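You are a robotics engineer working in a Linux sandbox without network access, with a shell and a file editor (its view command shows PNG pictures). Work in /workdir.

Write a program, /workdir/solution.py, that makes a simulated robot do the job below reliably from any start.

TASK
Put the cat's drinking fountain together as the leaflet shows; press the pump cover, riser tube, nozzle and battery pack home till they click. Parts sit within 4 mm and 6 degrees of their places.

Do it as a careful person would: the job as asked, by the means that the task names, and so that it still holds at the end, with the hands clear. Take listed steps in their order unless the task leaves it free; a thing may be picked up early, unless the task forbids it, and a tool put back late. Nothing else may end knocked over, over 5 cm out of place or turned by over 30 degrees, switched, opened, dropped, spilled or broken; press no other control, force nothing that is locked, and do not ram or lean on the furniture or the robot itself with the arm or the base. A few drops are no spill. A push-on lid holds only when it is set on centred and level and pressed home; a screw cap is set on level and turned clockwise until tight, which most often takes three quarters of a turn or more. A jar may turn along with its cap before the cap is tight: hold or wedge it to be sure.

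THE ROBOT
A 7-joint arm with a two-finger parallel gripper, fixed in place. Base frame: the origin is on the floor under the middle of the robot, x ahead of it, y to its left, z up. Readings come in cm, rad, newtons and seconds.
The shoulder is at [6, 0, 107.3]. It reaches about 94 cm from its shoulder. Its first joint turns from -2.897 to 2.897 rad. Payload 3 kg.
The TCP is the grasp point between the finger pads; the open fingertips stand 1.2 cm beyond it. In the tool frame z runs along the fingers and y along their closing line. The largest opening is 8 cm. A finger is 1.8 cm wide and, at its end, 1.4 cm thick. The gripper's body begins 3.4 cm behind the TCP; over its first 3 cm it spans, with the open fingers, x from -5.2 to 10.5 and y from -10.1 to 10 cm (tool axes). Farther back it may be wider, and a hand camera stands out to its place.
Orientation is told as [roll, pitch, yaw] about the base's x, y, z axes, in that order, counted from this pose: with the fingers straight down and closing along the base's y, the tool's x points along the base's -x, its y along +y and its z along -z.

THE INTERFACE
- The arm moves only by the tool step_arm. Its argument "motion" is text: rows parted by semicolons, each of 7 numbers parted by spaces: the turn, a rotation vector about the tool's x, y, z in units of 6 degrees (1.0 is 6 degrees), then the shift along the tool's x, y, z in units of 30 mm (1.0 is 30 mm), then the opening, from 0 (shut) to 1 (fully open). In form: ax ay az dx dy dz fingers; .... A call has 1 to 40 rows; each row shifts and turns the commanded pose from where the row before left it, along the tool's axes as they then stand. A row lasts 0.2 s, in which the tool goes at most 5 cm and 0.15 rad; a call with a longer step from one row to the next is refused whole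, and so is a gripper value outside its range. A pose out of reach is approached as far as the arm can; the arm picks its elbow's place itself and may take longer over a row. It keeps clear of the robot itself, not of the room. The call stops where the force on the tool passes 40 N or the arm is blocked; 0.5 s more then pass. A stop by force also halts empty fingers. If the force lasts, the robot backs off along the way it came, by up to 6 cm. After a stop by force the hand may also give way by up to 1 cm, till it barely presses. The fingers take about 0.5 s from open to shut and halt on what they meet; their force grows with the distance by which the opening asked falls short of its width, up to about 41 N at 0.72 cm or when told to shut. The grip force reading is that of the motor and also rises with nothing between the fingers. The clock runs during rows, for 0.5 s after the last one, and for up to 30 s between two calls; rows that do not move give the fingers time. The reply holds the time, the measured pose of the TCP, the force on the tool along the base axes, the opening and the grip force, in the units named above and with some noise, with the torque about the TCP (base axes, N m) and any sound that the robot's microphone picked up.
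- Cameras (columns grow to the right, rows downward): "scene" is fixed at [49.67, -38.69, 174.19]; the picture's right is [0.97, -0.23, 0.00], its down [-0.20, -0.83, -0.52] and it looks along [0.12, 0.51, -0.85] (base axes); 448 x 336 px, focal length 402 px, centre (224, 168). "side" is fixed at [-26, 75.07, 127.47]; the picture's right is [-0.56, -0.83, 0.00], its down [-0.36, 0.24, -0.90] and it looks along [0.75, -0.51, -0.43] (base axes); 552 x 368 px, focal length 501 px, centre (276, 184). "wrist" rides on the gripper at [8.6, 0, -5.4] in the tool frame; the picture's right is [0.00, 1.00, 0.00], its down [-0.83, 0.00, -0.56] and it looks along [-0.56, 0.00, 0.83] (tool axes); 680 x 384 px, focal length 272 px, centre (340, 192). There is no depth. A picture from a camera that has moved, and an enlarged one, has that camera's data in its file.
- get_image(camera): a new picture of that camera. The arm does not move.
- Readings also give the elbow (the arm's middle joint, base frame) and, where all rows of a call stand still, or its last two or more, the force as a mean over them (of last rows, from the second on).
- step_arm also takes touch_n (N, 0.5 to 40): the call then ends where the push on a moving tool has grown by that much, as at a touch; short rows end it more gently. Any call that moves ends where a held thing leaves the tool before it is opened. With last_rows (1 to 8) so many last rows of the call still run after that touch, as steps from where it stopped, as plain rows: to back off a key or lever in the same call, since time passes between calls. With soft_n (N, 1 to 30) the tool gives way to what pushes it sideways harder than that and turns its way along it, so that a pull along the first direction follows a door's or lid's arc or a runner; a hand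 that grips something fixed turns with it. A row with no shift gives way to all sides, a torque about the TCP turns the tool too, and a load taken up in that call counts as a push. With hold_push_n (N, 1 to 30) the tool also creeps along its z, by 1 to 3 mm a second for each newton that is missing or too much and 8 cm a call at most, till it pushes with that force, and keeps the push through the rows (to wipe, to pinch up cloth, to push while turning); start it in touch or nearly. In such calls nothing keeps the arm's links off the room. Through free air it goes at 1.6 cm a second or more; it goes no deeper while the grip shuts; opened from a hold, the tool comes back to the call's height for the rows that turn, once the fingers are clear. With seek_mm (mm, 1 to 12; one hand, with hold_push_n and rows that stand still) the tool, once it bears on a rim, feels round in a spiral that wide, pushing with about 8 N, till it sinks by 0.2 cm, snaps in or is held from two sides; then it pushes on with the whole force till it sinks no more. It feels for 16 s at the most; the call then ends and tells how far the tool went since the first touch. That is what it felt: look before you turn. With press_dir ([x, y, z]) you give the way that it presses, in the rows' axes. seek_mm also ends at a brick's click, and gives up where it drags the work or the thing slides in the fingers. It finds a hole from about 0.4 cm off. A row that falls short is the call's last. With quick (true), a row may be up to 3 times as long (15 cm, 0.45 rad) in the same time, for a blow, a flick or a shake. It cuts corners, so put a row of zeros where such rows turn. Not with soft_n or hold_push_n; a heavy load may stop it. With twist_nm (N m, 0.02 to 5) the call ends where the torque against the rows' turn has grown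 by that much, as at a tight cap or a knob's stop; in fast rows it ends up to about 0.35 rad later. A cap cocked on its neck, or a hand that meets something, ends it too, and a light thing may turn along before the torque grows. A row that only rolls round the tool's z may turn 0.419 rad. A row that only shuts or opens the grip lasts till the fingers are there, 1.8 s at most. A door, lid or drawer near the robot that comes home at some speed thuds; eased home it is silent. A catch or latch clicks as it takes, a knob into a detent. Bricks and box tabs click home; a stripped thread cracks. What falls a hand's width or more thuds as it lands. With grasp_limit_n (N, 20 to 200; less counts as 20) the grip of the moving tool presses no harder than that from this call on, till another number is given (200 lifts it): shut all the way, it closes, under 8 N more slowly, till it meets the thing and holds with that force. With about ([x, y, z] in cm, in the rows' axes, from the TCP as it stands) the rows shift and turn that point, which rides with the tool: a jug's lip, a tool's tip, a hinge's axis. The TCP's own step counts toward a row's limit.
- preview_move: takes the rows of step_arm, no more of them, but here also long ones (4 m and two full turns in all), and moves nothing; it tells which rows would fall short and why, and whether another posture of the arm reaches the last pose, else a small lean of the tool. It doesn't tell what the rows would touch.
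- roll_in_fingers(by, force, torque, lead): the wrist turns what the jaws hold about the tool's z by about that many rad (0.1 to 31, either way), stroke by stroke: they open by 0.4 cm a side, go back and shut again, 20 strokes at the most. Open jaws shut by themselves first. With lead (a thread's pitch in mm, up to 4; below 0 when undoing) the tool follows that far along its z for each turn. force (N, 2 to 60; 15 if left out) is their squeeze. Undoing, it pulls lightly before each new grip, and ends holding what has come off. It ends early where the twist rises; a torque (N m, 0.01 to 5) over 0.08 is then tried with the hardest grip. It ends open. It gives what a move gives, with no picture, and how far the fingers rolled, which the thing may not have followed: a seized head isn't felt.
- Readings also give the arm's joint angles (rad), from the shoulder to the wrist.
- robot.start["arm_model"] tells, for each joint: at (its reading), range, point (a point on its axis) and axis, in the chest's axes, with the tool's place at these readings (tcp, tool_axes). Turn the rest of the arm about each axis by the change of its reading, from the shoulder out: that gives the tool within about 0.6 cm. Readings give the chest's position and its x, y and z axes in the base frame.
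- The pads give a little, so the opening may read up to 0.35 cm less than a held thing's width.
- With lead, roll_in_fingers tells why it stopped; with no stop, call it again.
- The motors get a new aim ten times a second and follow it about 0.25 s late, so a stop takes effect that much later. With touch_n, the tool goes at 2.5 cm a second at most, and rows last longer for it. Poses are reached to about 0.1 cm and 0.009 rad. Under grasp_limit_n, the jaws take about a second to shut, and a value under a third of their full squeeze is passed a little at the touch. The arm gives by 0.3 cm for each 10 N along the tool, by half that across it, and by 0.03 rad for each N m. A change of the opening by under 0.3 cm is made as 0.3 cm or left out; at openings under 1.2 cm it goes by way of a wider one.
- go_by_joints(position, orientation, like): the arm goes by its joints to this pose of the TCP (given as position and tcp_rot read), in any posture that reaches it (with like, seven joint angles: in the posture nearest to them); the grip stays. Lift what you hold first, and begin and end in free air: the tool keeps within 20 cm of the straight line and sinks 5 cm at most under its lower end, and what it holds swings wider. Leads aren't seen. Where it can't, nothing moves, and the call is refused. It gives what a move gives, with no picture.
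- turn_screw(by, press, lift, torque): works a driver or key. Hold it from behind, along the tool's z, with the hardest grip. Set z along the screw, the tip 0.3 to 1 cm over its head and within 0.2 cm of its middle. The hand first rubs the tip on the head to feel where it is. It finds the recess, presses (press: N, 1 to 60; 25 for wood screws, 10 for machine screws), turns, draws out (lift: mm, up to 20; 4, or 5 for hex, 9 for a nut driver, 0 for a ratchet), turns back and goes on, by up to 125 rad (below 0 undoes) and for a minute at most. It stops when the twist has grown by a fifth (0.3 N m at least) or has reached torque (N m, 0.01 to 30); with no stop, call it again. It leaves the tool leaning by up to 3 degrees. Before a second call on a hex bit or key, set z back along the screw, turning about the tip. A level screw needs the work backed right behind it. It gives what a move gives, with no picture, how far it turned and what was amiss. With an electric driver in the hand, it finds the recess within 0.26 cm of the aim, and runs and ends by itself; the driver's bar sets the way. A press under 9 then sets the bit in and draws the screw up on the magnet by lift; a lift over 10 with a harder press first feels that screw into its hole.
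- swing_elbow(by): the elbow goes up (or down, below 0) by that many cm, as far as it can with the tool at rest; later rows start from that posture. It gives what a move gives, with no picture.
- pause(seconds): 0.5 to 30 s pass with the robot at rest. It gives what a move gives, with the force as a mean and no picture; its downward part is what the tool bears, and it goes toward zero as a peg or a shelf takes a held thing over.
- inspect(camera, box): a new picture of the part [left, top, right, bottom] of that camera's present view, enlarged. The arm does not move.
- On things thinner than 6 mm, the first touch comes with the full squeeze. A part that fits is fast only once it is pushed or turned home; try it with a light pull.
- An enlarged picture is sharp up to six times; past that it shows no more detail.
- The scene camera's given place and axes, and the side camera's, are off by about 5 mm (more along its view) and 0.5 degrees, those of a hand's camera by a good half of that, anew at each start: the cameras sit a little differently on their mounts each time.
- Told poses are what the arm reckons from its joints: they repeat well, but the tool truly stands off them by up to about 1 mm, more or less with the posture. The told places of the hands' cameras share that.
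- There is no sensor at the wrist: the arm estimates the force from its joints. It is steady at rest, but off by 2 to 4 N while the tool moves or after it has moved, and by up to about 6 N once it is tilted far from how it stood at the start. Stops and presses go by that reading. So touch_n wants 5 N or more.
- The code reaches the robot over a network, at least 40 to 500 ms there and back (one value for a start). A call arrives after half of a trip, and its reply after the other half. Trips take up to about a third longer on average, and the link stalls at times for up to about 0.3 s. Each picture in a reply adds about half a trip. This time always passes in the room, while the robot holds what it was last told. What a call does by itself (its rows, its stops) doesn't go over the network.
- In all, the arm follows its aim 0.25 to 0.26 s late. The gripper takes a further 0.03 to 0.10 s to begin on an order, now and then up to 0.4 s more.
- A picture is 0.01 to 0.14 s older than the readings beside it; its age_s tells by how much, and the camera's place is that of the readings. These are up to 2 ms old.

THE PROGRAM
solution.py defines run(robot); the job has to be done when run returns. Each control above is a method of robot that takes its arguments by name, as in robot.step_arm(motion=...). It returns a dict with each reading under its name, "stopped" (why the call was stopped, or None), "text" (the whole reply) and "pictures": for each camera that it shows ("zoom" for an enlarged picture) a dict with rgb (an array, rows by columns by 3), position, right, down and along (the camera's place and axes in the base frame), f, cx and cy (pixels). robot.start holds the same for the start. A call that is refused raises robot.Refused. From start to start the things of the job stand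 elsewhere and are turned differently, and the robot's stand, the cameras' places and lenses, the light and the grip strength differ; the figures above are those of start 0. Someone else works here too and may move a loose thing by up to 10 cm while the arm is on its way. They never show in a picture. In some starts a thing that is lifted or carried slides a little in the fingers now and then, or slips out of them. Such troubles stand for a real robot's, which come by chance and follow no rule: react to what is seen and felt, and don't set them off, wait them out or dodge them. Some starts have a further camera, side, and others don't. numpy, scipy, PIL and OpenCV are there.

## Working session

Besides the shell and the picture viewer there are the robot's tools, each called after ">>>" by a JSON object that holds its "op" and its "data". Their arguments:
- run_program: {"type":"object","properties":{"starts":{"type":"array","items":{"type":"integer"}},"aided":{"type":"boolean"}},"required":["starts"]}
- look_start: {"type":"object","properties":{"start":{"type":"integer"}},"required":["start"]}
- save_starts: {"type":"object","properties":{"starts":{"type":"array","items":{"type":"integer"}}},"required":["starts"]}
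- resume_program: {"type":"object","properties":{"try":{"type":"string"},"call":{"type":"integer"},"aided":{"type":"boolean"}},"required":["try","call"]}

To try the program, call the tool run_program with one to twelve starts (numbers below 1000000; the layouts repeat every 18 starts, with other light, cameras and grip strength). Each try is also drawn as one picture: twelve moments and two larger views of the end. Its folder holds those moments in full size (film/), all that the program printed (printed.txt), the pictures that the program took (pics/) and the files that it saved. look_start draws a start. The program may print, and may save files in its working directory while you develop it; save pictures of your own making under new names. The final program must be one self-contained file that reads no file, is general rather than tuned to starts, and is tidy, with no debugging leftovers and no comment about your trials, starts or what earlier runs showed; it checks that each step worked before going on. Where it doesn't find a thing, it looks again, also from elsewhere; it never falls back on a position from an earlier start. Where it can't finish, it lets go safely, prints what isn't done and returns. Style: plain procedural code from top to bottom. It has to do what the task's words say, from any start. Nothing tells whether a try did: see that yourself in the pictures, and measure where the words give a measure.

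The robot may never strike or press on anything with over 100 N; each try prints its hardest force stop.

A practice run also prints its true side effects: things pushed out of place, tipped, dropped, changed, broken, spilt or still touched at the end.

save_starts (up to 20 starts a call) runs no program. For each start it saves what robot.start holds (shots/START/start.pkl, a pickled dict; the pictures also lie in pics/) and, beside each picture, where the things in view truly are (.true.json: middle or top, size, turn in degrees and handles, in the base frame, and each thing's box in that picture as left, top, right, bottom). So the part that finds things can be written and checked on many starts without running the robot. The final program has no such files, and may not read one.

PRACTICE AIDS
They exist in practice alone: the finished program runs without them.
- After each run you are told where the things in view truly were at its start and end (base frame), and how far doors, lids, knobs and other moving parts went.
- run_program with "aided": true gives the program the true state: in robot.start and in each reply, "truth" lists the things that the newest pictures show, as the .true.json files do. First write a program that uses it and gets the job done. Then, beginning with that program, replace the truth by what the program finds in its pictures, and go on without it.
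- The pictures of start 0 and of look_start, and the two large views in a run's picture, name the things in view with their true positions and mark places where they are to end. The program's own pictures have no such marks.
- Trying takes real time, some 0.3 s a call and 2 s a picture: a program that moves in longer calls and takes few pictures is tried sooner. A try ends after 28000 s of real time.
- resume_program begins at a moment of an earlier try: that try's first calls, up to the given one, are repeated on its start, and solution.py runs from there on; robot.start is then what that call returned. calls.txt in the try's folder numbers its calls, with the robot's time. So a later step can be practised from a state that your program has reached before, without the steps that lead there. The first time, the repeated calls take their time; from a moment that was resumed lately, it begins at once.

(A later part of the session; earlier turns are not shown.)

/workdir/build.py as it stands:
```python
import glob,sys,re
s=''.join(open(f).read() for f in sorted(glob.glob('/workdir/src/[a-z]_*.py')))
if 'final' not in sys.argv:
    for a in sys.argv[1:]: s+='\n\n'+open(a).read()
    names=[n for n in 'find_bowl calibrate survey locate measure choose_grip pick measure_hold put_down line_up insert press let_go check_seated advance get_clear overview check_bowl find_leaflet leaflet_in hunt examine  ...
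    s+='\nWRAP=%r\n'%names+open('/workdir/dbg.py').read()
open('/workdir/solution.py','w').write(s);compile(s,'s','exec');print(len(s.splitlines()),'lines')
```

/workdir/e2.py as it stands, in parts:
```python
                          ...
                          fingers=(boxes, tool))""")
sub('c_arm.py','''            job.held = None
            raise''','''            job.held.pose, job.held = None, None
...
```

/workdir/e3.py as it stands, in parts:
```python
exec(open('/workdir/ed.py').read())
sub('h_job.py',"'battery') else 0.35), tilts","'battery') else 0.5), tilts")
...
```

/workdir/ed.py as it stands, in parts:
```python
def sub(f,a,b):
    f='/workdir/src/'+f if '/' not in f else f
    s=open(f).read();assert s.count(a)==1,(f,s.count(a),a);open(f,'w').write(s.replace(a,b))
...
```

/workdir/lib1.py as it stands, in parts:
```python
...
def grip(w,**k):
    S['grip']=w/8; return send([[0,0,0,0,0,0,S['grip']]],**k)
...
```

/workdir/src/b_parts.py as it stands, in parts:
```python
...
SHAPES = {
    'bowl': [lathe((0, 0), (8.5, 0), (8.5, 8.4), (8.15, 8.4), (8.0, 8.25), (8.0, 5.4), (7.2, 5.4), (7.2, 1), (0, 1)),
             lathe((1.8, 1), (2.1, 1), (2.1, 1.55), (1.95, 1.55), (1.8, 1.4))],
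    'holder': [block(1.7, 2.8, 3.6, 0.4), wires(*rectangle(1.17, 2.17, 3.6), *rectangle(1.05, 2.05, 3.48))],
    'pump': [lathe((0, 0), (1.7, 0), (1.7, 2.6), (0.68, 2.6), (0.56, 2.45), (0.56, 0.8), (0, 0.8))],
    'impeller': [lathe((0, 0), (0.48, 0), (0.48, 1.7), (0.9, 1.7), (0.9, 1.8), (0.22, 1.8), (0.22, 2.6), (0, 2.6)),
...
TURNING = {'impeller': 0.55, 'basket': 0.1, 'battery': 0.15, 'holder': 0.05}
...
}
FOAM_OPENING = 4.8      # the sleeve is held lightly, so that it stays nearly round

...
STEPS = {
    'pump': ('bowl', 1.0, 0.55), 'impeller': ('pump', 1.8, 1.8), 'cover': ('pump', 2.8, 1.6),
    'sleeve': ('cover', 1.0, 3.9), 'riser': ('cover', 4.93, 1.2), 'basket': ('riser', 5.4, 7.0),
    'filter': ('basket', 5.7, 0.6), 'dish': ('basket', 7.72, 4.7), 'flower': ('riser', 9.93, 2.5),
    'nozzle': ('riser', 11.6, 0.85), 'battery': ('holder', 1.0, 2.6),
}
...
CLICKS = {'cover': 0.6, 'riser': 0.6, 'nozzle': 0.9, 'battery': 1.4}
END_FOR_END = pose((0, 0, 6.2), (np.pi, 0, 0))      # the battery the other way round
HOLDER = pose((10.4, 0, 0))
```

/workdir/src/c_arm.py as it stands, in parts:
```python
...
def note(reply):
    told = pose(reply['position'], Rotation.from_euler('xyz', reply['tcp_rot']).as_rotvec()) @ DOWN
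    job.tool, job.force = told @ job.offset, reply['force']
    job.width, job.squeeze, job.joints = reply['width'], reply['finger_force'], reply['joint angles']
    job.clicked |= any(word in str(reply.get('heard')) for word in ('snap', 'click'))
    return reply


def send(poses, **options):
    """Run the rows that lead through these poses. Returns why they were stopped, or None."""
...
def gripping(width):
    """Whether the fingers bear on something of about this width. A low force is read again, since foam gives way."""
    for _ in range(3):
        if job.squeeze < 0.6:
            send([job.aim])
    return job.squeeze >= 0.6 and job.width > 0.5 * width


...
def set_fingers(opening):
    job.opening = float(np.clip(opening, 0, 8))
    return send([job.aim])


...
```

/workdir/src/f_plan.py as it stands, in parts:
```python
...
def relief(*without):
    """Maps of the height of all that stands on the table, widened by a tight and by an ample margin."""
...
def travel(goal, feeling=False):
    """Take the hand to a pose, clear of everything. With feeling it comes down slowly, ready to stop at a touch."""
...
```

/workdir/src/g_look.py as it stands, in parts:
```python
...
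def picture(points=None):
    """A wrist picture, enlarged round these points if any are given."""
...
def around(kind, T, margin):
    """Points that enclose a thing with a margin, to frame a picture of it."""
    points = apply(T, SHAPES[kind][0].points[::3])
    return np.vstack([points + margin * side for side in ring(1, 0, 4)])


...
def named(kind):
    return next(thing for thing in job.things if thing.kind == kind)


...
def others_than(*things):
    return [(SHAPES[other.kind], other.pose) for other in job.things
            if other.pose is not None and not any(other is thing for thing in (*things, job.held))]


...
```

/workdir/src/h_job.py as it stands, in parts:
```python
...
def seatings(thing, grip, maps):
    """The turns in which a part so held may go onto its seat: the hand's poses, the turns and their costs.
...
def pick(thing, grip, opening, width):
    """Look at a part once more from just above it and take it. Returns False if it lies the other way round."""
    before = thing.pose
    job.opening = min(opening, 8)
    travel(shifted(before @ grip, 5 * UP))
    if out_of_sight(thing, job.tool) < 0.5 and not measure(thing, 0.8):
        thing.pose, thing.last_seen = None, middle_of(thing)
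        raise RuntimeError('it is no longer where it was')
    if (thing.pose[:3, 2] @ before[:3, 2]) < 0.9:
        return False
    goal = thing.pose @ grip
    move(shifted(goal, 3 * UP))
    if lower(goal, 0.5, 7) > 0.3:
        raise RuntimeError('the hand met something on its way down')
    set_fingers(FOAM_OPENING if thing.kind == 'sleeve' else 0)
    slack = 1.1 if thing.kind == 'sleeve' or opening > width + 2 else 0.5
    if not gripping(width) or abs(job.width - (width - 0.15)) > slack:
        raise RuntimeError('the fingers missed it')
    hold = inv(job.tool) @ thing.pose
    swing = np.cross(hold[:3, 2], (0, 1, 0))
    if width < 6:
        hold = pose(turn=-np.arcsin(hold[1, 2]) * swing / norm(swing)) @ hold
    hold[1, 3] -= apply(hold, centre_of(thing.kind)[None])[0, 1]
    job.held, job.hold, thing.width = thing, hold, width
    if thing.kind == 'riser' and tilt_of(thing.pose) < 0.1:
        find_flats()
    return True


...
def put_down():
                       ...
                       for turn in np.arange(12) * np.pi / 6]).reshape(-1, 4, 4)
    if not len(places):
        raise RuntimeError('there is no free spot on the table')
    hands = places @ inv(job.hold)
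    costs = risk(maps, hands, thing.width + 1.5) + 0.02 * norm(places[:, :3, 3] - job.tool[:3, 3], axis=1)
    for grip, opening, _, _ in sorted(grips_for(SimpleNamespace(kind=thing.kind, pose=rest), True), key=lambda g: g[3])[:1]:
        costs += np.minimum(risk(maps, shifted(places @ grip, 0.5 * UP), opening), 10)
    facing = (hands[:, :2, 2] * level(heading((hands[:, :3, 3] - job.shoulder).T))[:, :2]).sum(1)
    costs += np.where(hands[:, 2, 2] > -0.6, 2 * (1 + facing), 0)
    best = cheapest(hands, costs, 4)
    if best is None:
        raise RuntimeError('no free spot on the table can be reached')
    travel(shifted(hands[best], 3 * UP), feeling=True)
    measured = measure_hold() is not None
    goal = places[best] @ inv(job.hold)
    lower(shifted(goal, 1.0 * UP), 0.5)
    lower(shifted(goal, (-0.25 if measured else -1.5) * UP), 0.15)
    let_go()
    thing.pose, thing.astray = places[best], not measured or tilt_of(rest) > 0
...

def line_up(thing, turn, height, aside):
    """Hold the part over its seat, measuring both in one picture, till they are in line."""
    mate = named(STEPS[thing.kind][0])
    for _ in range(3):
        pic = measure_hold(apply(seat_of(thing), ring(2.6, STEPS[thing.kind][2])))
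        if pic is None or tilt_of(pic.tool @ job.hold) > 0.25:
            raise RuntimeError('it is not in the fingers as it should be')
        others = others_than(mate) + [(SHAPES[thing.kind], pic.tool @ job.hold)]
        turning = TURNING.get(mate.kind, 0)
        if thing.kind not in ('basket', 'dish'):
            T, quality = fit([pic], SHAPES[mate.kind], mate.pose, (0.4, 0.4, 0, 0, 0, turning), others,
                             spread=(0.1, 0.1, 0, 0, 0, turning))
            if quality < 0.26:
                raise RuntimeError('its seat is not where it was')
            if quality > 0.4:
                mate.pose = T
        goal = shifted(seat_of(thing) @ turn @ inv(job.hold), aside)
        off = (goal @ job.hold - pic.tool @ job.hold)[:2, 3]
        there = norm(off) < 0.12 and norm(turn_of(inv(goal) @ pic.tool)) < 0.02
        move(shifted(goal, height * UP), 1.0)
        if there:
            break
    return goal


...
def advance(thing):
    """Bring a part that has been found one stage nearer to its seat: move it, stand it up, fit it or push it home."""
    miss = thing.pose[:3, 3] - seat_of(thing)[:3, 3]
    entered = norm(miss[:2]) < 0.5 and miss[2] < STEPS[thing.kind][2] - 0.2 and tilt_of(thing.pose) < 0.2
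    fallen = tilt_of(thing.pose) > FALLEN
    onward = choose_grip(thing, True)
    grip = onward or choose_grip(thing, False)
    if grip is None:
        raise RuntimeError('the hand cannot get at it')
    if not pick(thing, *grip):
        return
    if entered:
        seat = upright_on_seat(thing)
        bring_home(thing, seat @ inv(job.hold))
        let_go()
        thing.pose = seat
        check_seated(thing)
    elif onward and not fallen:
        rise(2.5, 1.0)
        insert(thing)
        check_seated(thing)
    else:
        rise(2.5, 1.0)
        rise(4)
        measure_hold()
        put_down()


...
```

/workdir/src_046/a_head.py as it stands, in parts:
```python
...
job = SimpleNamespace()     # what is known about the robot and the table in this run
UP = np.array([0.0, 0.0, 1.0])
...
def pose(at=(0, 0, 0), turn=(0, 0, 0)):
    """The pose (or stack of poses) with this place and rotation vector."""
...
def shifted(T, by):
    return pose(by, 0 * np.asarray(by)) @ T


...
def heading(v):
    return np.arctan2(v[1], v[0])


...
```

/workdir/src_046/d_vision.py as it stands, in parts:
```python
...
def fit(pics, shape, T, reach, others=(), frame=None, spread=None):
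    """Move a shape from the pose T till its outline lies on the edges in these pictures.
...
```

>>> {"op": "resume_program", "data": {"try": "057_start6", "call": 194, "aided": true}}

```text
start 6: the program ran to its end; ended at 455 s after 141 calls; force stops 3, the hardest at 40 N; side effects: none; picture: runs/058_start6/film.png
truly, at the start (base frame, cm): cat fountain bowl middle [26.0, 50.1, 78.2], turned -175.0 degrees; fountain pump middle [30.6, 33.8, 75.3], turned 39.0 degrees; impeller middle [-1.2, 55.0, 75.3], turned -53.0 degrees; foam sleeve middle [-0.6, 45.6, 75.7], turned 16.0 degrees; filter basket middle [-6.9, 73.5, 75.7], turned -168.0 degrees; carbon filter middle [45.3, 56.3, 74.8], turned -16.0 degrees; carbon filter middle [49.7, 32.2, 74.8], turned 164.0 degrees; carbon filter middle [41.9, 47.6, 74.8], turned -25.0 degrees; steel drinking dish middle [69.9, 51.7, 75.1], turned -103.0 degrees; flower spout middle [60.6, 33.5, 74.8], turned -132.0 degrees; pump cover middle [-15.4, 43.0, 75.6], turned 74.0 degrees; riser tube middle [8.8, 60.6, 74.9], turned -119.0 degrees; nozzle middle [54.2, 61.4, 74.8], turned -123.0 degrees; battery pack middle [39.9, 35.2, 75.0], turned 104.0 degrees; small drying block middle [4.5, 37.8, 74.8], turned 0.0 degrees; fountain leaflet middle [30.1, 80.2, 87.3], turned 3.0 degrees
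truly, at the end (base frame, cm): cat fountain bowl middle [26.0, 50.1, 78.2], turned -175.0 degrees; fountain pump middle [27.7, 50.2, 76.3], turned 62.0 degrees; impeller middle [27.6, 50.2, 77.1], turned -98.0 degrees; foam sleeve middle [-4.3, 50.6, 75.7], turned 13.0 degrees; filter basket middle [-6.9, 73.5, 75.7], turned -168.0 degrees; carbon filter middle [45.3, 56.3, 74.8], turned -16.0 degrees; carbon filter middle [49.7, 32.2, 74.8], turned 164.0 degrees; carbon filter middle [41.9, 47.6, 74.8], turned -25.0 degrees; steel drinking dish middle [69.9, 51.7, 75.1], turned -103.0 degrees; flower spout middle [60.6, 33.5, 74.8], turned -132.0 degrees; pump cover middle [27.7, 50.2, 78.4], turned 18.0 degrees; riser tube middle [8.8, 60.6, 74.9], turned -119.0 degrees; nozzle middle [54.2, 61.4, 74.8], turned -123.0 degrees; battery pack middle [39.9, 35.2, 75.0], turned 104.0 degrees; small drying block middle [4.5, 37.8, 74.8], turned 0.0 degrees
[4.8] 4.62/3.5! 4.84/0.0 4.75/0.8! 4.72/5.9 up 4.2
[4.8] 4.62/3.4! 4.96/10.6 4.91/3.9 4.91/3.7 up 4.7
[4.8] 4.62/3.5! 4.68/5.6 4.76/15.9 4.86/4.5 up 4.1
[4.8] 4.21/10.0! 4.79/0.9 4.84/3.1 4.83/3.6 up 3.3
[4.8] 4.61/3.8! 4.83/0.1 4.97/3.2! 4.86/3.5 up 3.4
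[4.8] 4.62/3.9! 4.34/12.0 4.90/3.1 4.91/3.7 up 3.6
[5.9, 5.3, 4.8] 5.92/0.0 5.31/0.0 4.76/0.5! 4.93/3.8 4.91/4.0 4.91/3.6 up 3.9
[5.9, 5.3, 4.8] 5.94/0.1 5.32/0.5 4.75/3.6! 4.75/3.7 4.76/3.8 4.77/4.0 up 4.0
[5.9, 5.3, 4.8] 5.88/0.0 5.40/2.9 4.87/4.0 4.84/3.6 4.84/3.4 4.86/3.8 up 0.3
[5.9, 5.3, 4.8] 5.88/0.0 5.35/1.5 4.28/10.7! 4.86/1.4 4.86/1.7 4.86/1.9 up 1.3
[5.9, 5.3, 4.8] 5.87/0.1 5.33/1.5 4.68/2.6! 4.66/2.8 4.66/2.3 4.66/2.0 up 2.8
[5.9, 5.3, 4.8] 5.87/0.1 5.33/2.2 4.70/2.0! 4.70/2.4 4.70/1.9 4.70/2.3 up 1.9
[4.4] 4.33/1.5! 4.40/0.0! 4.38/0.1! 4.55/4.5! up 3.1
[4.4] 4.37/8.5 4.23/4.8! 4.21/4.5 4.21/5.0 up 0.2
[4.4] 4.41/7.1 4.28/4.2! 4.28/3.7 4.28/4.0 up 0.0
[4.4] 4.42/0.1! 4.42/0.1 4.42/0.0 4.42/0.1 up 0.1
[([-4.3, 50.6, 75.7], 0)]
calls 141 pics 0 cpu 0 t 454.7
```

```bash
cd /workdir && cat > x_sl.py <<'E'
def run(robot):
    job.robot, job.offset, job.mount_error, job.clicked = robot, np.eye(4), np.eye(4), False
    note(robot.start);job.aim, job.opening, job.held,job.hold,job.leaflet,job.things,job.table = job.tool, 7.1, None,None,None,[],74
    job.shoulder=np.array([6,0,107.3])
    def T():
        t=robot.get_image(camera='wrist')['truth'];return [(x['centre'],x['tilt']) for x in t if x['name'] in('foam sleeve',)][0]
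    home=job.aim.copy();R=np.random.default_rng(1)
    for seq in ([5.5,5.2],[5.4,5.0],[5.4,4.8],[5.1])*5:
        c,tilt=T()
        if tilt>5: print('fallen');break
        g=home@pose(turn=R.uniform(-.3,.3)*UP);g[:2,3]=np.array(c[:2])+[-0.06,-0.03];send([g]);send([g])
        out=[]
        for o in seq+seq[-1:]*3:
            st=set_fingers(o);out.append('%.2f/%.1f%s'%(job.width,job.squeeze,'' if not st else '!' if 'left' in st else 'F'))
        for by in ((0,0,1),(4,0,0),(-4,4,0),(0,-4,0)):
            goal=shifted(job.aim,by);n=0
            while send([goal]) and n<4: n+=1
            out.append('m%.1f%s'%(job.squeeze,'!'*n))
        z=T()[0][2];out.append('z%.1f'%z)
        send([g])
        print(seq,' '.join(out))
        set_fingers(7.1);send([job.aim]*5)
E
python3 build.py x_sl.py
```

```text
1750 lines
```

>>> {"op": "resume_program", "data": {"try": "057_start6", "call": 194, "aided": true}}

```text
start 6: the program ran to its end; ended at 292 s after 11 calls; force stops 0; side effects: wj foam is still touched; picture: runs/059_start6/film.png
truly, at the start (base frame, cm): cat fountain bowl middle [26.0, 50.1, 78.2], turned -175.0 degrees; fountain pump middle [30.6, 33.8, 75.3], turned 39.0 degrees; impeller middle [-1.2, 55.0, 75.3], turned -53.0 degrees; foam sleeve middle [-0.6, 45.6, 75.7], turned 16.0 degrees; filter basket middle [-6.9, 73.5, 75.7], turned -168.0 degrees; carbon filter middle [45.3, 56.3, 74.8], turned -16.0 degrees; carbon filter middle [49.7, 32.2, 74.8], turned 164.0 degrees; carbon filter middle [41.9, 47.6, 74.8], turned -25.0 degrees; steel drinking dish middle [69.9, 51.7, 75.1], turned -103.0 degrees; flower spout middle [60.6, 33.5, 74.8], turned -132.0 degrees; pump cover middle [-15.4, 43.0, 75.6], turned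 74.0 degrees; riser tube middle [8.8, 60.6, 74.9], turned -119.0 degrees; nozzle middle [54.2, 61.4, 74.8], turned -123.0 degrees; battery pack middle [39.9, 35.2, 75.0], turned 104.0 degrees; small drying block middle [4.5, 37.8, 74.8], turned 0.0 degrees; fountain leaflet middle [30.1, 80.2, 87.3], turned 3.0 degrees
truly, at the end (base frame, cm): cat fountain bowl middle [26.0, 50.1, 78.2], turned -175.0 degrees; fountain pump middle [27.7, 50.2, 76.3], turned 62.0 degrees; foam sleeve middle [-0.2, 50.1, 76.7], turned 16.0 degrees; filter basket middle [-6.9, 73.5, 75.7], turned -168.0 degrees; carbon filter middle [45.3, 56.3, 74.8], turned -16.0 degrees; carbon filter middle [49.7, 32.2, 74.8], turned 164.0 degrees; carbon filter middle [41.9, 47.6, 74.8], turned -25.0 degrees; steel drinking dish middle [69.9, 51.7, 75.1], turned -103.0 degrees; flower spout middle [60.6, 33.5, 74.8], turned -132.0 degrees; pump cover middle [27.7, 50.2, 78.4], turned 18.0 degrees; riser tube middle [8.8, 60.6, 74.9], turned -119.0 degrees; nozzle middle [54.2, 61.4, 74.8], turned -123.0 degrees; battery pack middle [39.9, 35.2, 75.0], turned 104.0 degrees; small drying block middle [4.5, 37.8, 74.8], turned 0.0 degrees; fountain leaflet middle [30.1, 80.2, 87.3], turned 3.0 degrees
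Traceback (most recent call last):
  File "solution.py", line 1747, in run
    try: _run(_Rob(robot))
         ~~~~^^^^^^^^^^^^^
  File "solution.py", line 1668, in run
    while send([goal]) and n<4: n+=1
          ~~~~^^^^^^^^
  File "solution.py", line 283, in send
    stopped = note(job.robot.step_arm(motion=motion(job.aim, poses[first:first + 40]), **options))['stopped']
                   ~~~~~~~~~~~~~~~~~~^^^^^^^^^^^^^^^^^^^^^^^^^^^^^^^^^^^^^^^^^^^^^^^^^^^^^^^^^^^^
  File "solution.py", line 1688, in f
    try: r=getattr(s.r,n)(**k)
           ~~~~~~~~~~~~~~^^^^^
Refused: row 1 steps farther than a row can; nothing moved

calls 11 pics 0 cpu 0 t 291.6
```

```bash
cd /workdir && sed -i 's/(4,0,0),(-4,4,0),(0,-4,0)/(3.3,0,0),(-3.3,3.3,0),(0,-3.3,0)/' x_sl.py && python3 build.py x_sl.py
```

```text
1750 lines
```

>>> {"op": "resume_program", "data": {"try": "057_start6", "call": 194, "aided": true}}

```text
start 6: the program ran to its end; ended at 318 s after 34 calls; force stops 0; side effects: none; picture: runs/060_start6/film.png
truly, at the start (base frame, cm): cat fountain bowl middle [26.0, 50.1, 78.2], turned -175.0 degrees; fountain pump middle [30.6, 33.8, 75.3], turned 39.0 degrees; impeller middle [-1.2, 55.0, 75.3], turned -53.0 degrees; foam sleeve middle [-0.6, 45.6, 75.7], turned 16.0 degrees; filter basket middle [-6.9, 73.5, 75.7], turned -168.0 degrees; carbon filter middle [45.3, 56.3, 74.8], turned -16.0 degrees; carbon filter middle [49.7, 32.2, 74.8], turned 164.0 degrees; carbon filter middle [41.9, 47.6, 74.8], turned -25.0 degrees; steel drinking dish middle [69.9, 51.7, 75.1], turned -103.0 degrees; flower spout middle [60.6, 33.5, 74.8], turned -132.0 degrees; pump cover middle [-15.4, 43.0, 75.6], turned 74.0 degrees; riser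 tube middle [8.8, 60.6, 74.9], turned -119.0 degrees; nozzle middle [54.2, 61.4, 74.8], turned -123.0 degrees; battery pack middle [39.9, 35.2, 75.0], turned 104.0 degrees; small drying block middle [4.5, 37.8, 74.8], turned 0.0 degrees; fountain leaflet middle [30.1, 80.2, 87.3], turned 3.0 degrees
truly, at the end (base frame, cm): cat fountain bowl middle [26.0, 50.1, 78.2], turned -175.0 degrees; fountain pump middle [27.7, 50.2, 76.3], turned 62.0 degrees; foam sleeve middle [-4.4, 50.4, 75.7], turned 15.0 degrees; filter basket middle [-6.9, 73.5, 75.7], turned -168.0 degrees; carbon filter middle [45.3, 56.3, 74.8], turned -16.0 degrees; carbon filter middle [49.7, 32.2, 74.8], turned 164.0 degrees; carbon filter middle [41.9, 47.6, 74.8], turned -25.0 degrees; steel drinking dish middle [69.9, 51.7, 75.1], turned -103.0 degrees; flower spout middle [60.6, 33.5, 74.8], turned -132.0 degrees; pump cover middle [27.7, 50.2, 78.4], turned 18.0 degrees; riser tube middle [8.8, 60.6, 74.9], turned -119.0 degrees; nozzle middle [54.2, 61.4, 74.8], turned -123.0 degrees; battery pack middle [39.9, 35.2, 75.0], turned 104.0 degrees; small drying block middle [4.5, 37.8, 74.8], turned 0.0 degrees
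[5.5, 5.2] 5.49/0.6 5.07/1.7! 5.05/1.6 5.05/1.6 5.05/1.2 m1.9 m1.6 m1.6 m1.7 z76.7
[5.4, 5.0] 5.40/0.8 4.84/3.5! 5.01/0.1 4.98/0.0! 5.03/0.1! m0.0 m0.1 m0.0 m0.1 z75.7
Traceback (most recent call last):
  File "solution.py", line 1747, in run
    try: _run(_Rob(robot))
         ~~~~^^^^^^^^^^^^^
  File "solution.py", line 1662, in run
    g=home@pose(turn=R.uniform(-.3,.3)*UP);g[:2,3]=np.array(c[:2])+[-0.06,-0.03];send([g]);send([g])
                                                                                 ~~~~^^^^^
  File "solution.py", line 283, in send
    stopped = note(job.robot.step_arm(motion=motion(job.aim, poses[first:first + 40]), **options))['stopped']
                   ~~~~~~~~~~~~~~~~~~^^^^^^^^^^^^^^^^^^^^^^^^^^^^^^^^^^^^^^^^^^^^^^^^^^^^^^^^^^^^
  File "solution.py", line 1688, in f
    try: r=getattr(s.r,n)(**k)
           ~~~~~~~~~~~~~~^^^^^
Refused: row 1 steps farther than a row can; nothing moved

calls 34 pics 0 cpu 0 t 316.7
```

```bash
cd /workdir && sed -i 's/send(\[g\]);send(\[g\])/send(between(job.aim,g));send([g])/; s/^        send(\[g\])$/        send(between(job.aim,g,0.4))/' x_sl.py && python3 build.py x_sl.py
```

```text
1750 lines
```

>>> {"op": "resume_program", "data": {"try": "057_start6", "call": 194, "aided": true}}

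```text
start 6: the program ran to its end; ended at 634 s after 316 calls; force stops 0; side effects: none; picture: runs/061_start6/film.png
truly, at the start (base frame, cm): cat fountain bowl middle [26.0, 50.1, 78.2], turned -175.0 degrees; fountain pump middle [30.6, 33.8, 75.3], turned 39.0 degrees; impeller middle [-1.2, 55.0, 75.3], turned -53.0 degrees; foam sleeve middle [-0.6, 45.6, 75.7], turned 16.0 degrees; filter basket middle [-6.9, 73.5, 75.7], turned -168.0 degrees; carbon filter middle [45.3, 56.3, 74.8], turned -16.0 degrees; carbon filter middle [49.7, 32.2, 74.8], turned 164.0 degrees; carbon filter middle [41.9, 47.6, 74.8], turned -25.0 degrees; steel drinking dish middle [69.9, 51.7, 75.1], turned -103.0 degrees; flower spout middle [60.6, 33.5, 74.8], turned -132.0 degrees; pump cover middle [-15.4, 43.0, 75.6], turned 74.0 degrees; riser tube middle [8.8, 60.6, 74.9], turned -119.0 degrees; nozzle middle [54.2, 61.4, 74.8], turned -123.0 degrees; battery pack middle [39.9, 35.2, 75.0], turned 104.0 degrees; small drying block middle [4.5, 37.8, 74.8], turned 0.0 degrees; fountain leaflet middle [30.1, 80.2, 87.3], turned 3.0 degrees
truly, at the end (base frame, cm): cat fountain bowl middle [26.0, 50.1, 78.2], turned -175.0 degrees; fountain pump middle [27.7, 50.2, 76.3], turned 62.0 degrees; foam sleeve middle [-4.6, 56.0, 75.7], turned 19.0 degrees; filter basket middle [-6.9, 73.5, 75.7], turned -168.0 degrees; carbon filter middle [45.3, 56.3, 74.8], turned -16.0 degrees; carbon filter middle [49.7, 32.2, 74.8], turned 164.0 degrees; carbon filter middle [41.9, 47.6, 74.8], turned -25.0 degrees; steel drinking dish middle [69.9, 51.7, 75.1], turned -103.0 degrees; flower spout middle [60.6, 33.5, 74.8], turned -132.0 degrees; pump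 cover middle [27.7, 50.2, 78.4], turned 18.0 degrees; riser tube middle [8.8, 60.6, 74.9], turned -119.0 degrees; nozzle middle [54.2, 61.4, 74.8], turned -123.0 degrees; battery pack middle [39.9, 35.2, 75.0], turned 104.0 degrees; small drying block middle [4.5, 37.8, 74.8], turned 0.0 degrees; fountain leaflet middle [30.1, 80.2, 87.3], turned 3.0 degrees
[5.5, 5.2] 5.49/0.6 5.21/0.8! 5.25/1.5 5.25/1.5 5.25/1.1 m1.8 m1.5 m1.5 m1.6 z76.7
[5.4, 5.0] 5.40/1.2 4.94/1.4! 4.96/1.5 4.96/1.8 4.96/1.8 m2.0 m1.5 m1.8 m1.5 z76.7
[5.4, 4.8] 5.40/1.5! 4.83/3.2! 4.80/2.2 4.80/2.2 4.80/2.6 m2.3 m2.6 m2.2 m2.2 z76.7
[5.1] 5.05/1.1! 5.04/1.6 5.04/1.2 5.04/1.4 m1.2 m1.8 m1.4 m0.9 z76.8
[5.5, 5.2] 5.54/0.1 5.04/1.8! 4.86/13.6 5.25/0.0 5.22/0.5 m2.7 m2.9 m0.0 m0.2 z75.7
[5.4, 5.0] 5.46/1.4 4.97/0.2! 5.05/2.2 5.05/1.8 5.05/1.0 m1.7 m1.9 m1.8 m2.0 z76.7
[5.4, 4.8] 5.40/1.1! 4.61/4.7! 4.96/8.1 4.87/2.3 4.84/3.0 m2.6 m1.4 m0.2! m0.0 z75.7
[5.1] 4.96/2.3! 4.96/1.8 4.96/1.9 4.96/2.0 m2.1 m1.6 m1.5 m2.0 z76.7
[5.5, 5.2] 5.52/1.6 5.21/0.1! 5.22/1.0 5.25/1.9 5.25/2.2 m1.8 m2.4 m1.7 m1.5 z76.7
[5.4, 5.0] 5.40/1.8! 4.82/3.3! 5.08/2.4 5.05/1.3 5.05/1.9 m1.7 m1.3 m1.7 m1.5 z76.7
[5.4, 4.8] 5.31/1.7! 4.79/2.2! 4.79/2.2 4.79/2.6 4.79/2.2 m2.0 m2.1 m2.9 m2.7 z76.7
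[5.1] 4.97/1.7! 4.97/2.0 4.98/1.9 4.98/2.5 m1.9 m1.7 m2.0 m2.1 z76.7
[5.5, 5.2] 5.52/0.6 5.18/0.0! 5.25/1.4 5.25/2.0 5.25/1.4 m2.2 m1.5 m1.7 m1.9 z76.8
[5.4, 5.0] 5.40/1.4! 5.01/0.0! 4.89/1.8! 5.10/7.3 5.04/1.3 m1.6 m1.7 m1.5 m1.1 z76.7
[5.4, 4.8] 5.40/1.5 4.76/1.8! 4.76/2.6 4.76/3.1 4.76/2.5 m2.4 m2.0 m2.3 m2.4 z76.7
[5.1] 5.14/2.3 5.12/1.9 5.15/2.5 5.19/2.8 m3.9 m3.6 m4.2 m4.1 z76.4
[5.5, 5.2] 5.54/1.3 5.03/2.5! 5.21/0.6 5.24/1.1 5.24/1.6 m1.2 m1.0 m1.4 m0.9 z76.7
[5.4, 5.0] 5.45/0.2 4.87/4.3! 4.89/4.3 4.84/3.6 4.84/3.3 m5.1 m4.4 m3.9 m3.6 z76.4
[5.4, 4.8] 5.29/2.2 4.80/1.3! 4.84/1.7 4.84/2.0 4.84/1.9 m2.1 m1.9 m2.4 m2.4 z76.7
[5.1] 4.91/2.3! 5.00/1.7 5.00/1.7 5.00/1.9 m2.2 m2.0 m2.1 m1.3 z76.7
calls 316 pics 0 cpu 1 t 633.5
```

```bash
cd /workdir && grep -il "sleeve" runs/*/printed.txt | while read f; do echo "$f: $(grep -i '^The sleeve\|sleeve:' $f | cut -c1-60 | sort | uniq -c | tr '\n' ';' | cut -c1-250)"; done | grep -v ": $"; grep -n "sleeve" src_046/h_job.py src_046/b_parts.py | cut -c1-170; for r in 019_start10 019_start11 019_start14 046_start8 046_start9 046_start10 046_start12 046_start13 046_start14 046_start15 046_start17; do echo $r $(awk '/>pick sleeve/{on=1} />check_seated|>get_clear/{on=0} on&&/ step /{for(i=1;i<=NF;i++) if($i=="w") printf "%s/%s%s ", $(i+1),$(i+2),($0~/left the tool/?"!":"")}' runs/$r/log.txt | sed 's/7\.[0-9]*\/0\.[0-9] //g' | cut -c1-260); done
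```

```text
runs/019_start10/printed.txt:       1 The sleeve: it is not in the fingers as it should be.;
runs/046_start10/printed.txt:       1 The sleeve: it is not in the fingers as it should be.;
runs/046_start12/printed.txt:       1 The sleeve: it is no longer where it was.;      2 The sleeve: it is not in the fingers as it should be.;      5 The sleeve: its seat cannot be reached with this grip.;      4 The sleeve: there is no way to look there.;
runs/046_start13/printed.txt:       1 The sleeve: it is not in the fingers as it should be.;      3 The sleeve: it slipped out of the fingers.;
runs/046_start14/printed.txt:       1 The sleeve: it is not in the fingers as it should be.;      1 The sleeve: it slipped out of the fingers.;     12 The sleeve: the hand cannot get at it.;
runs/046_start15/printed.txt:       2 The sleeve: it is not in the fingers as it should be.;      1 The sleeve: it slipped out of the fingers.;     10 The sleeve: the hand cannot get at it.;
runs/046_start17/printed.txt:       1 The sleeve: it is not in the fingers as it should be.;
runs/046_start8/printed.txt:       2 The sleeve: it is not in the fingers as it should be.;     11 The sleeve: the hand cannot get at it.;
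runs/046_start9/printed.txt:       2 The sleeve: it is not in the fingers as it should be.;     11 The sleeve: the hand cannot get at it.;
runs/053_start0/printed.txt:       1 The sleeve: it is no longer where it was.;     13 The sleeve: it is not in the fingers as it should be.;
runs/053_start12/printed.txt:      14 The sleeve: it is not in the fingers as it should be.;
runs/053_start14/printed.txt:      14 The sleeve: it is not in the fingers as it should be.;
runs/053_start15/printed.txt:      14 The sleeve: it is not in the fingers as it should be.;
runs/053_start17/printed.txt:       1 The sleeve: it is no longer where it was.;     13 The sleeve: it is not in the fingers as it should be.;
runs/053_start8/printed.txt:      14 The sleeve: it is not in the fingers as it should be.;
runs/053_start9/printed.txt:      14 The sleeve: it is not in the fingers as it should be.;
runs/055_start13/printed.txt:       1 The sleeve: the fingers missed it.;
runs/057_start6/printed.txt:       2 The sleeve: it slipped out of the fingers.;      1 The sleeve: the fingers missed it.;
src_046/h_job.py:140:    set_fingers(SLEEVE_LOOSE if thing.kind == 'sleeve' else 0)
src_046/h_job.py:360:        set_fingers(SLEEVE_FIRM if job.held.kind == 'sleeve' else 0)
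src_046/b_parts.py:15:    'sleeve': [lathe((2.13, 0), (2.8, 0), (2.8, 3.4), (2.13, 3.4))],
src_046/b_parts.py:71:    'sleeve': ('blue', ring(2.46, 3.4), 2.8),
src_046/b_parts.py:90:    'sleeve': ((2.4, 5.6), (1.5, 5.6)), 'riser': ((5.3, 1.4),) * 2, 'basket': ((1.6, 2.2),) * 2,
src_046/b_parts.py:96:WAISTS = {'pump': (1.7, 3.4), 'impeller': (2.05, 1.8), 'cover': (1.3, 4.0), 'sleeve': (2.3, 5.6), 'riser': (5.95, 1.4),
src_046/b_parts.py:98:SLEEVE_FIRM, SLEEVE_LOOSE = 4.7, 5.4      # openings that carry the foam sleeve, and that leave it round
src_046/b_parts.py:104:    'sleeve': ('cover', 1.0, 3.9), 'riser': ('cover', 4.93, 1.2), 'basket': ('riser', 5.4, 7.0),
019_start10 5.44/0.8 5.44/1.5 5.44/0.8 5.4/0.1 5.4/0.0
019_start11 5.4/0.4 5.4/0.8 5.4/1.0 5.4/1.0 5.4/0.4 5.4/0.7 5.4/0.8 5.4/0.7 5.47/1.9 6.76/0.0 6.76/0.2 6.76/0.1
019_start14
046_start8 5.43/1.6 5.43/0.9 4.62/3.0! 4.62/2.9 4.62/2.7 4.62/2.6 5.43/0.0 5.54/9.2 5.54/8.9 5.54/9.0 5.49/32.9 5.49/33.5 5.46/32.0 5.46/31.9 5.46/31.1 5.46/31.9 5.46/31.9 5.46/32.0 6.75/0.1 6.75/0.1 6.75/0.1 8.01/0.0 5.24/0.9 5.24/0.5 4.65/4.7! 4.62/2.6 4.62/2.7 4.62/2.
046_start9 5.43/0.8 5.43/1.0 4.69/2.6! 4.71/3.2 4.71/3.2 4.71/2.5 5.42/0.0 5.6/5.9 5.6/5.8 5.6/5.7 5.55/28.2 5.55/28.9 5.55/28.0 5.55/28.2 5.59/8.1 5.59/7.7 5.59/7.2 5.59/7.1 6.9/0.0 6.9/0.0 6.9/0.1 8.0/0.0 8.0/0.1 8.0/0.0 8.0/0.1 8.0/0.1 8.0/0.1 8.0/0.1 8.0/0.0 8.0/0.1
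046_start10 5.4/0.9! 5.4/0.8 4.72/3.7 4.68/3.4! 4.68/3.9 4.68/3.0 4.68/3.4 5.4/0.0
046_start12 5.45/0.6 5.45/1.1 4.75/3.4 4.72/3.0! 4.72/3.0 4.72/2.9 4.72/2.8 5.41/0.1 5.45/2.0 5.45/1.3 5.45/0.9 4.75/3.6 4.72/3.3! 4.72/3.3 4.72/2.6 4.72/3.2 5.41/0.1 5.41/0.0 5.41/0.1 5.41/0.0 5.41/0.0 6.7/0.0 6.7/0.1 6.7/0.1 5.45/1.7 5.45/1.0 4.75/2.6 4.72/2.6 4.72/2.5
046_start13 5.24/1.4 5.52/0.1 4.73/0.0 4.73/0.0 5.28/1.6 5.28/0.6 4.42/5.1! 4.73/0.1 5.39/0.0 5.39/0.2 4.51/4.0! 4.8/0.0 5.43/0.9 5.43/1.1 4.66/4.0! 4.62/2.7 4.62/2.8 4.62/2.8 5.41/0.0
046_start14 5.42/0.7 5.42/0.6 4.58/2.3! 4.6/2.6 4.6/2.4 4.6/2.5 5.4/0.1 5.24/0.9 5.24/0.9 5.24/0.3 4.41/4.6! 4.71/0.2
046_start15 5.43/0.9 5.43/1.1 4.65/3.3! 4.65/2.4 4.65/2.0 4.65/2.2 5.46/0.1 5.61/5.7 5.61/8.2 5.61/9.0 5.55/27.0 5.55/26.8 5.55/27.1 5.55/26.7 5.61/9.5 5.61/9.6 5.58/9.0 5.58/9.1 6.9/0.1 6.9/0.2 6.9/0.1 5.43/0.6 5.43/0.4 4.53/2.9! 4.83/0.1 5.46/1.5 5.46/1.5 4.68/1.9! 4.68
046_start17 5.43/1.4 5.43/1.3 4.64/3.2! 4.64/3.1 4.64/3.2 4.64/3.0 5.43/0.0
```

```bash
cd /workdir && python3 - <<'E'
s=open('x_sl.py').read()
s=s.replace("([5.5,5.2],[5.4,5.0],[5.4,4.8],[5.1])*5","([5.25],[5.05],[4.8])*8")
s=s.replace("for o in seq+seq[-1:]*3:\n            st=set_fingers(o);","for o in seq+seq[-1:]*2:\n            st=set_fingers(min(o,job.opening));job.opening=min(job.opening,job.width);")
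open('x_sl.py','w').write(s)
E
python3 build.py x_sl.py
```

```text
1750 lines
```

>>> {"op": "resume_program", "data": {"try": "057_start6", "call": 194, "aided": true}}

```text
start 6: the program ran to its end; ended at 652 s after 338 calls; force stops 1, the hardest at 67 N; side effects: none; picture: runs/062_start6/film.png
truly, at the start (base frame, cm): cat fountain bowl middle [26.0, 50.1, 78.2], turned -175.0 degrees; fountain pump middle [30.6, 33.8, 75.3], turned 39.0 degrees; impeller middle [-1.2, 55.0, 75.3], turned -53.0 degrees; foam sleeve middle [-0.6, 45.6, 75.7], turned 16.0 degrees; filter basket middle [-6.9, 73.5, 75.7], turned -168.0 degrees; carbon filter middle [45.3, 56.3, 74.8], turned -16.0 degrees; carbon filter middle [49.7, 32.2, 74.8], turned 164.0 degrees; carbon filter middle [41.9, 47.6, 74.8], turned -25.0 degrees; steel drinking dish middle [69.9, 51.7, 75.1], turned -103.0 degrees; flower spout middle [60.6, 33.5, 74.8], turned -132.0 degrees; pump cover middle [-15.4, 43.0, 75.6], turned 74.0 degrees; riser tube middle [8.8, 60.6, 74.9], turned -119.0 degrees; nozzle middle [54.2, 61.4, 74.8], turned -123.0 degrees; battery pack middle [39.9, 35.2, 75.0], turned 104.0 degrees; small drying block middle [4.5, 37.8, 74.8], turned 0.0 degrees; fountain leaflet middle [30.1, 80.2, 87.3], turned 3.0 degrees
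truly, at the end (base frame, cm): cat fountain bowl middle [26.0, 50.1, 78.2], turned -175.0 degrees; fountain pump middle [27.7, 50.2, 76.3], turned 62.0 degrees; foam sleeve middle [-4.7, 50.3, 75.7], turned 14.0 degrees; filter basket middle [-6.9, 73.5, 75.7], turned -168.0 degrees; carbon filter middle [45.3, 56.3, 74.8], turned -16.0 degrees; carbon filter middle [49.7, 32.2, 74.8], turned 164.0 degrees; carbon filter middle [41.9, 47.6, 74.8], turned -25.0 degrees; steel drinking dish middle [69.9, 51.7, 75.1], turned -103.0 degrees; flower spout middle [60.6, 33.5, 74.8], turned -132.0 degrees; pump cover middle [27.7, 50.2, 78.4], turned 18.0 degrees; riser tube middle [8.8, 60.6, 74.9], turned -119.0 degrees; nozzle middle [54.2, 61.4, 74.8], turned -123.0 degrees; battery pack middle [39.9, 35.2, 75.0], turned 104.0 degrees; small drying block middle [4.5, 37.8, 74.8], turned 0.0 degrees
[5.25] 5.22/2.1! 5.22/1.6 5.22/1.6 m1.6 m1.5 m1.0 m1.1 z76.7
[5.05] 5.07/0.3! 5.11/2.9 5.05/1.0 m1.5 m1.8 m1.6 m1.8 z76.6
[4.8] 4.68/3.1! 4.66/3.0 4.66/2.7 m2.3 m2.8 m2.9 m3.1 z76.7
[5.25] 5.11/1.8! 5.07/0.9 5.07/1.0 m1.6 m1.1 m0.9 m1.5 z76.7
[5.05] 4.87/2.4! 4.84/0.2! 4.91/4.0 m4.2! m3.4 m2.7 m1.5 z76.4
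[4.8] 4.63/3.2! 4.63/0.2! 4.21/0.7! m4.5 m4.0 m4.6 m4.2 z76.6
[5.25] 5.11/2.1! 5.08/1.1 5.08/1.5 m1.1 m2.0 m1.4 m1.0 z76.7
[5.05] 4.98/3.6! 4.98/3.1 5.01/4.0 m3.3 m2.5 m2.6 m2.5 z76.5
[4.8] 4.62/4.3! 4.54/3.9! 4.51/3.6 m3.1 m3.3 m3.1 m3.2 z76.7
[5.25] 5.26/1.0 5.26/1.6! 5.26/1.5 m0.9 m1.1 m1.2 m0.9 z76.7
[5.05] 4.91/1.6! 4.87/2.1! 4.87/1.5 m2.0 m1.6 m1.5 m2.0 z76.7
[4.8] 4.70/2.8! 4.70/2.4 4.70/2.7 m2.1 m2.2 m2.5 m2.2 z76.7
[5.25] 5.25/1.6 5.25/1.2! 5.25/1.2 m0.7 m0.9 m1.1 m0.7 z76.7
[5.05] 4.87/2.9! 4.73/3.6! 4.70/2.7 m2.5 m3.0 m2.5 m2.3 z76.7
[4.8] 4.65/3.7! 4.62/2.8 4.62/3.7 m2.9 m3.0 m2.7 m3.2 z76.7
[5.25] 5.26/1.2 5.28/1.4! 5.28/1.5 m1.5 m1.1 m1.5 m0.4 z76.7
[5.05] 4.84/3.0! 4.70/3.1! 4.69/2.9 m2.9 m3.1 m2.9 m2.7 z76.7
[4.8] 4.66/2.9! 4.63/2.5 4.63/2.7 m2.2 m2.7 m2.4 m2.0 z76.7
[5.25] 5.15/0.7! 5.14/1.1 5.14/1.5 m0.7 m0.6 m0.8 m1.2 z76.7
[5.05] 4.91/2.5! 4.89/2.0 4.89/1.4 m2.1 m1.8 m2.2 m1.9 z76.7
[4.8] 4.62/4.4! 4.49/4.7! 4.47/4.6 m3.9 m4.1 m4.0 m3.3 z76.7
[5.25] 5.12/1.6! 5.12/1.9 5.14/1.6 m2.1 m1.7 m1.5 m1.3 z76.7
[5.05] 4.87/2.4! 4.89/0.1! 4.90/0.0! m0.0! m0.0 m0.1 m0.0 z75.7
[4.8] 4.86/1.2! 4.86/3.4! 4.77/0.0! m1.9 m2.3 m2.0 m1.6 z76.7
calls 338 pics 0 cpu 1 t 651.8
```

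```bash
cd /workdir && cat > /tmp/e.py <<'E'
exec(open('/workdir/ed.py').read())
sub('b_parts.py','FOAM_OPENING = 4.8      #','FOAM_OPENING = 5.25     #')
sub('c_arm.py','''        if job.squeeze < 0.6:
            send([job.aim])
    return job.squeeze >= 0.6 and''','''        if job.squeeze < 0.45:
            send([job.aim])
    return job.squeeze >= 0.45 and''')
sub('h_job.py','''    set_fingers(FOAM_OPENING if thing.kind == 'sleeve' else 0)
''','''    set_fingers(FOAM_OPENING if thing.kind == 'sleeve' else 0)
    job.opening = min(job.opening, job.width)       # dented foam would not follow the fingers outward
''')
sub('h_job.py','''def line_up(thing, turn, height, aside):''','''def measure_seat(thing, grip):
    """Measure the seat of a part so wide that it will hide it, from where the hand is going to hold the part."""
    mate = named(STEPS[thing.kind][0])
    hands, _, costs = seatings(thing, grip, relief(thing))
    travel(shifted(hands[costs.argmin()], (STEPS[thing.kind][2] + 2.5) * UP))
    pic = picture(around(mate.kind, mate.pose, 1))
    T, quality = fit([pic], SHAPES[mate.kind], mate.pose, (0.5, 0.5, 0, 0, 0, TURNING.get(mate.kind, 0)), others_than(mate))
    if quality < 0.3:
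        raise RuntimeError('its seat is not where it was')
    mate.pose = T


def line_up(thing, turn, height, aside):''')
sub('h_job.py',"        if thing.kind not in ('basket', 'dish'):\n","        if thing.kind not in WIDE:\n")
sub('h_job.py','''        raise RuntimeError('the hand cannot get at it')
''','''        raise RuntimeError('the hand cannot get at it')
    if onward and thing.kind in WIDE and not entered:
        measure_seat(thing, grip[0])
''')
sub('b_parts.py','END_FOR_END = ',"WIDE = ('basket', 'dish')\nEND_FOR_END = ")
sub('h_job.py','''    costs += np.where(hands[:, 2, 2] > -0.6, 2 * (1 + facing), 0)
''','''    costs += np.where(hands[:, 2, 2] > -0.6, 2 * (1 + facing), 0)
    costs += 4 * np.maximum(abs(heading((places[:, :3, 3] - job.shoulder).T)) - 1.6, 0)
''')
E
python3 /tmp/e.py && grep -n "LOOKS\[.*\]\[2\] [<>] 7\|radius > 7\|'basket', 'dish'" src/*.py; sed -i "s/bring_home find_flats/bring_home find_flats measure_seat/" build.py; python3 build.py
cp -r src src_057
```

```text
src/b_parts.py:110:WIDE = ('basket', 'dish')
src/e_find.py:54:    step = 0.45 if radius > 7 else 0.25
src/g_look.py:291:        pic = overview(before, 32 if LOOKS[thing.kind][2] > 7 else 28)
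src/g_look.py:308:            confusing = not other.fitted and (LOOKS[other.kind][2] < 7 or thing.kind in ('impeller', 'riser'))
src/g_look.py:371:    if LOOKS[thing.kind][2] > 7:
1743 lines
```

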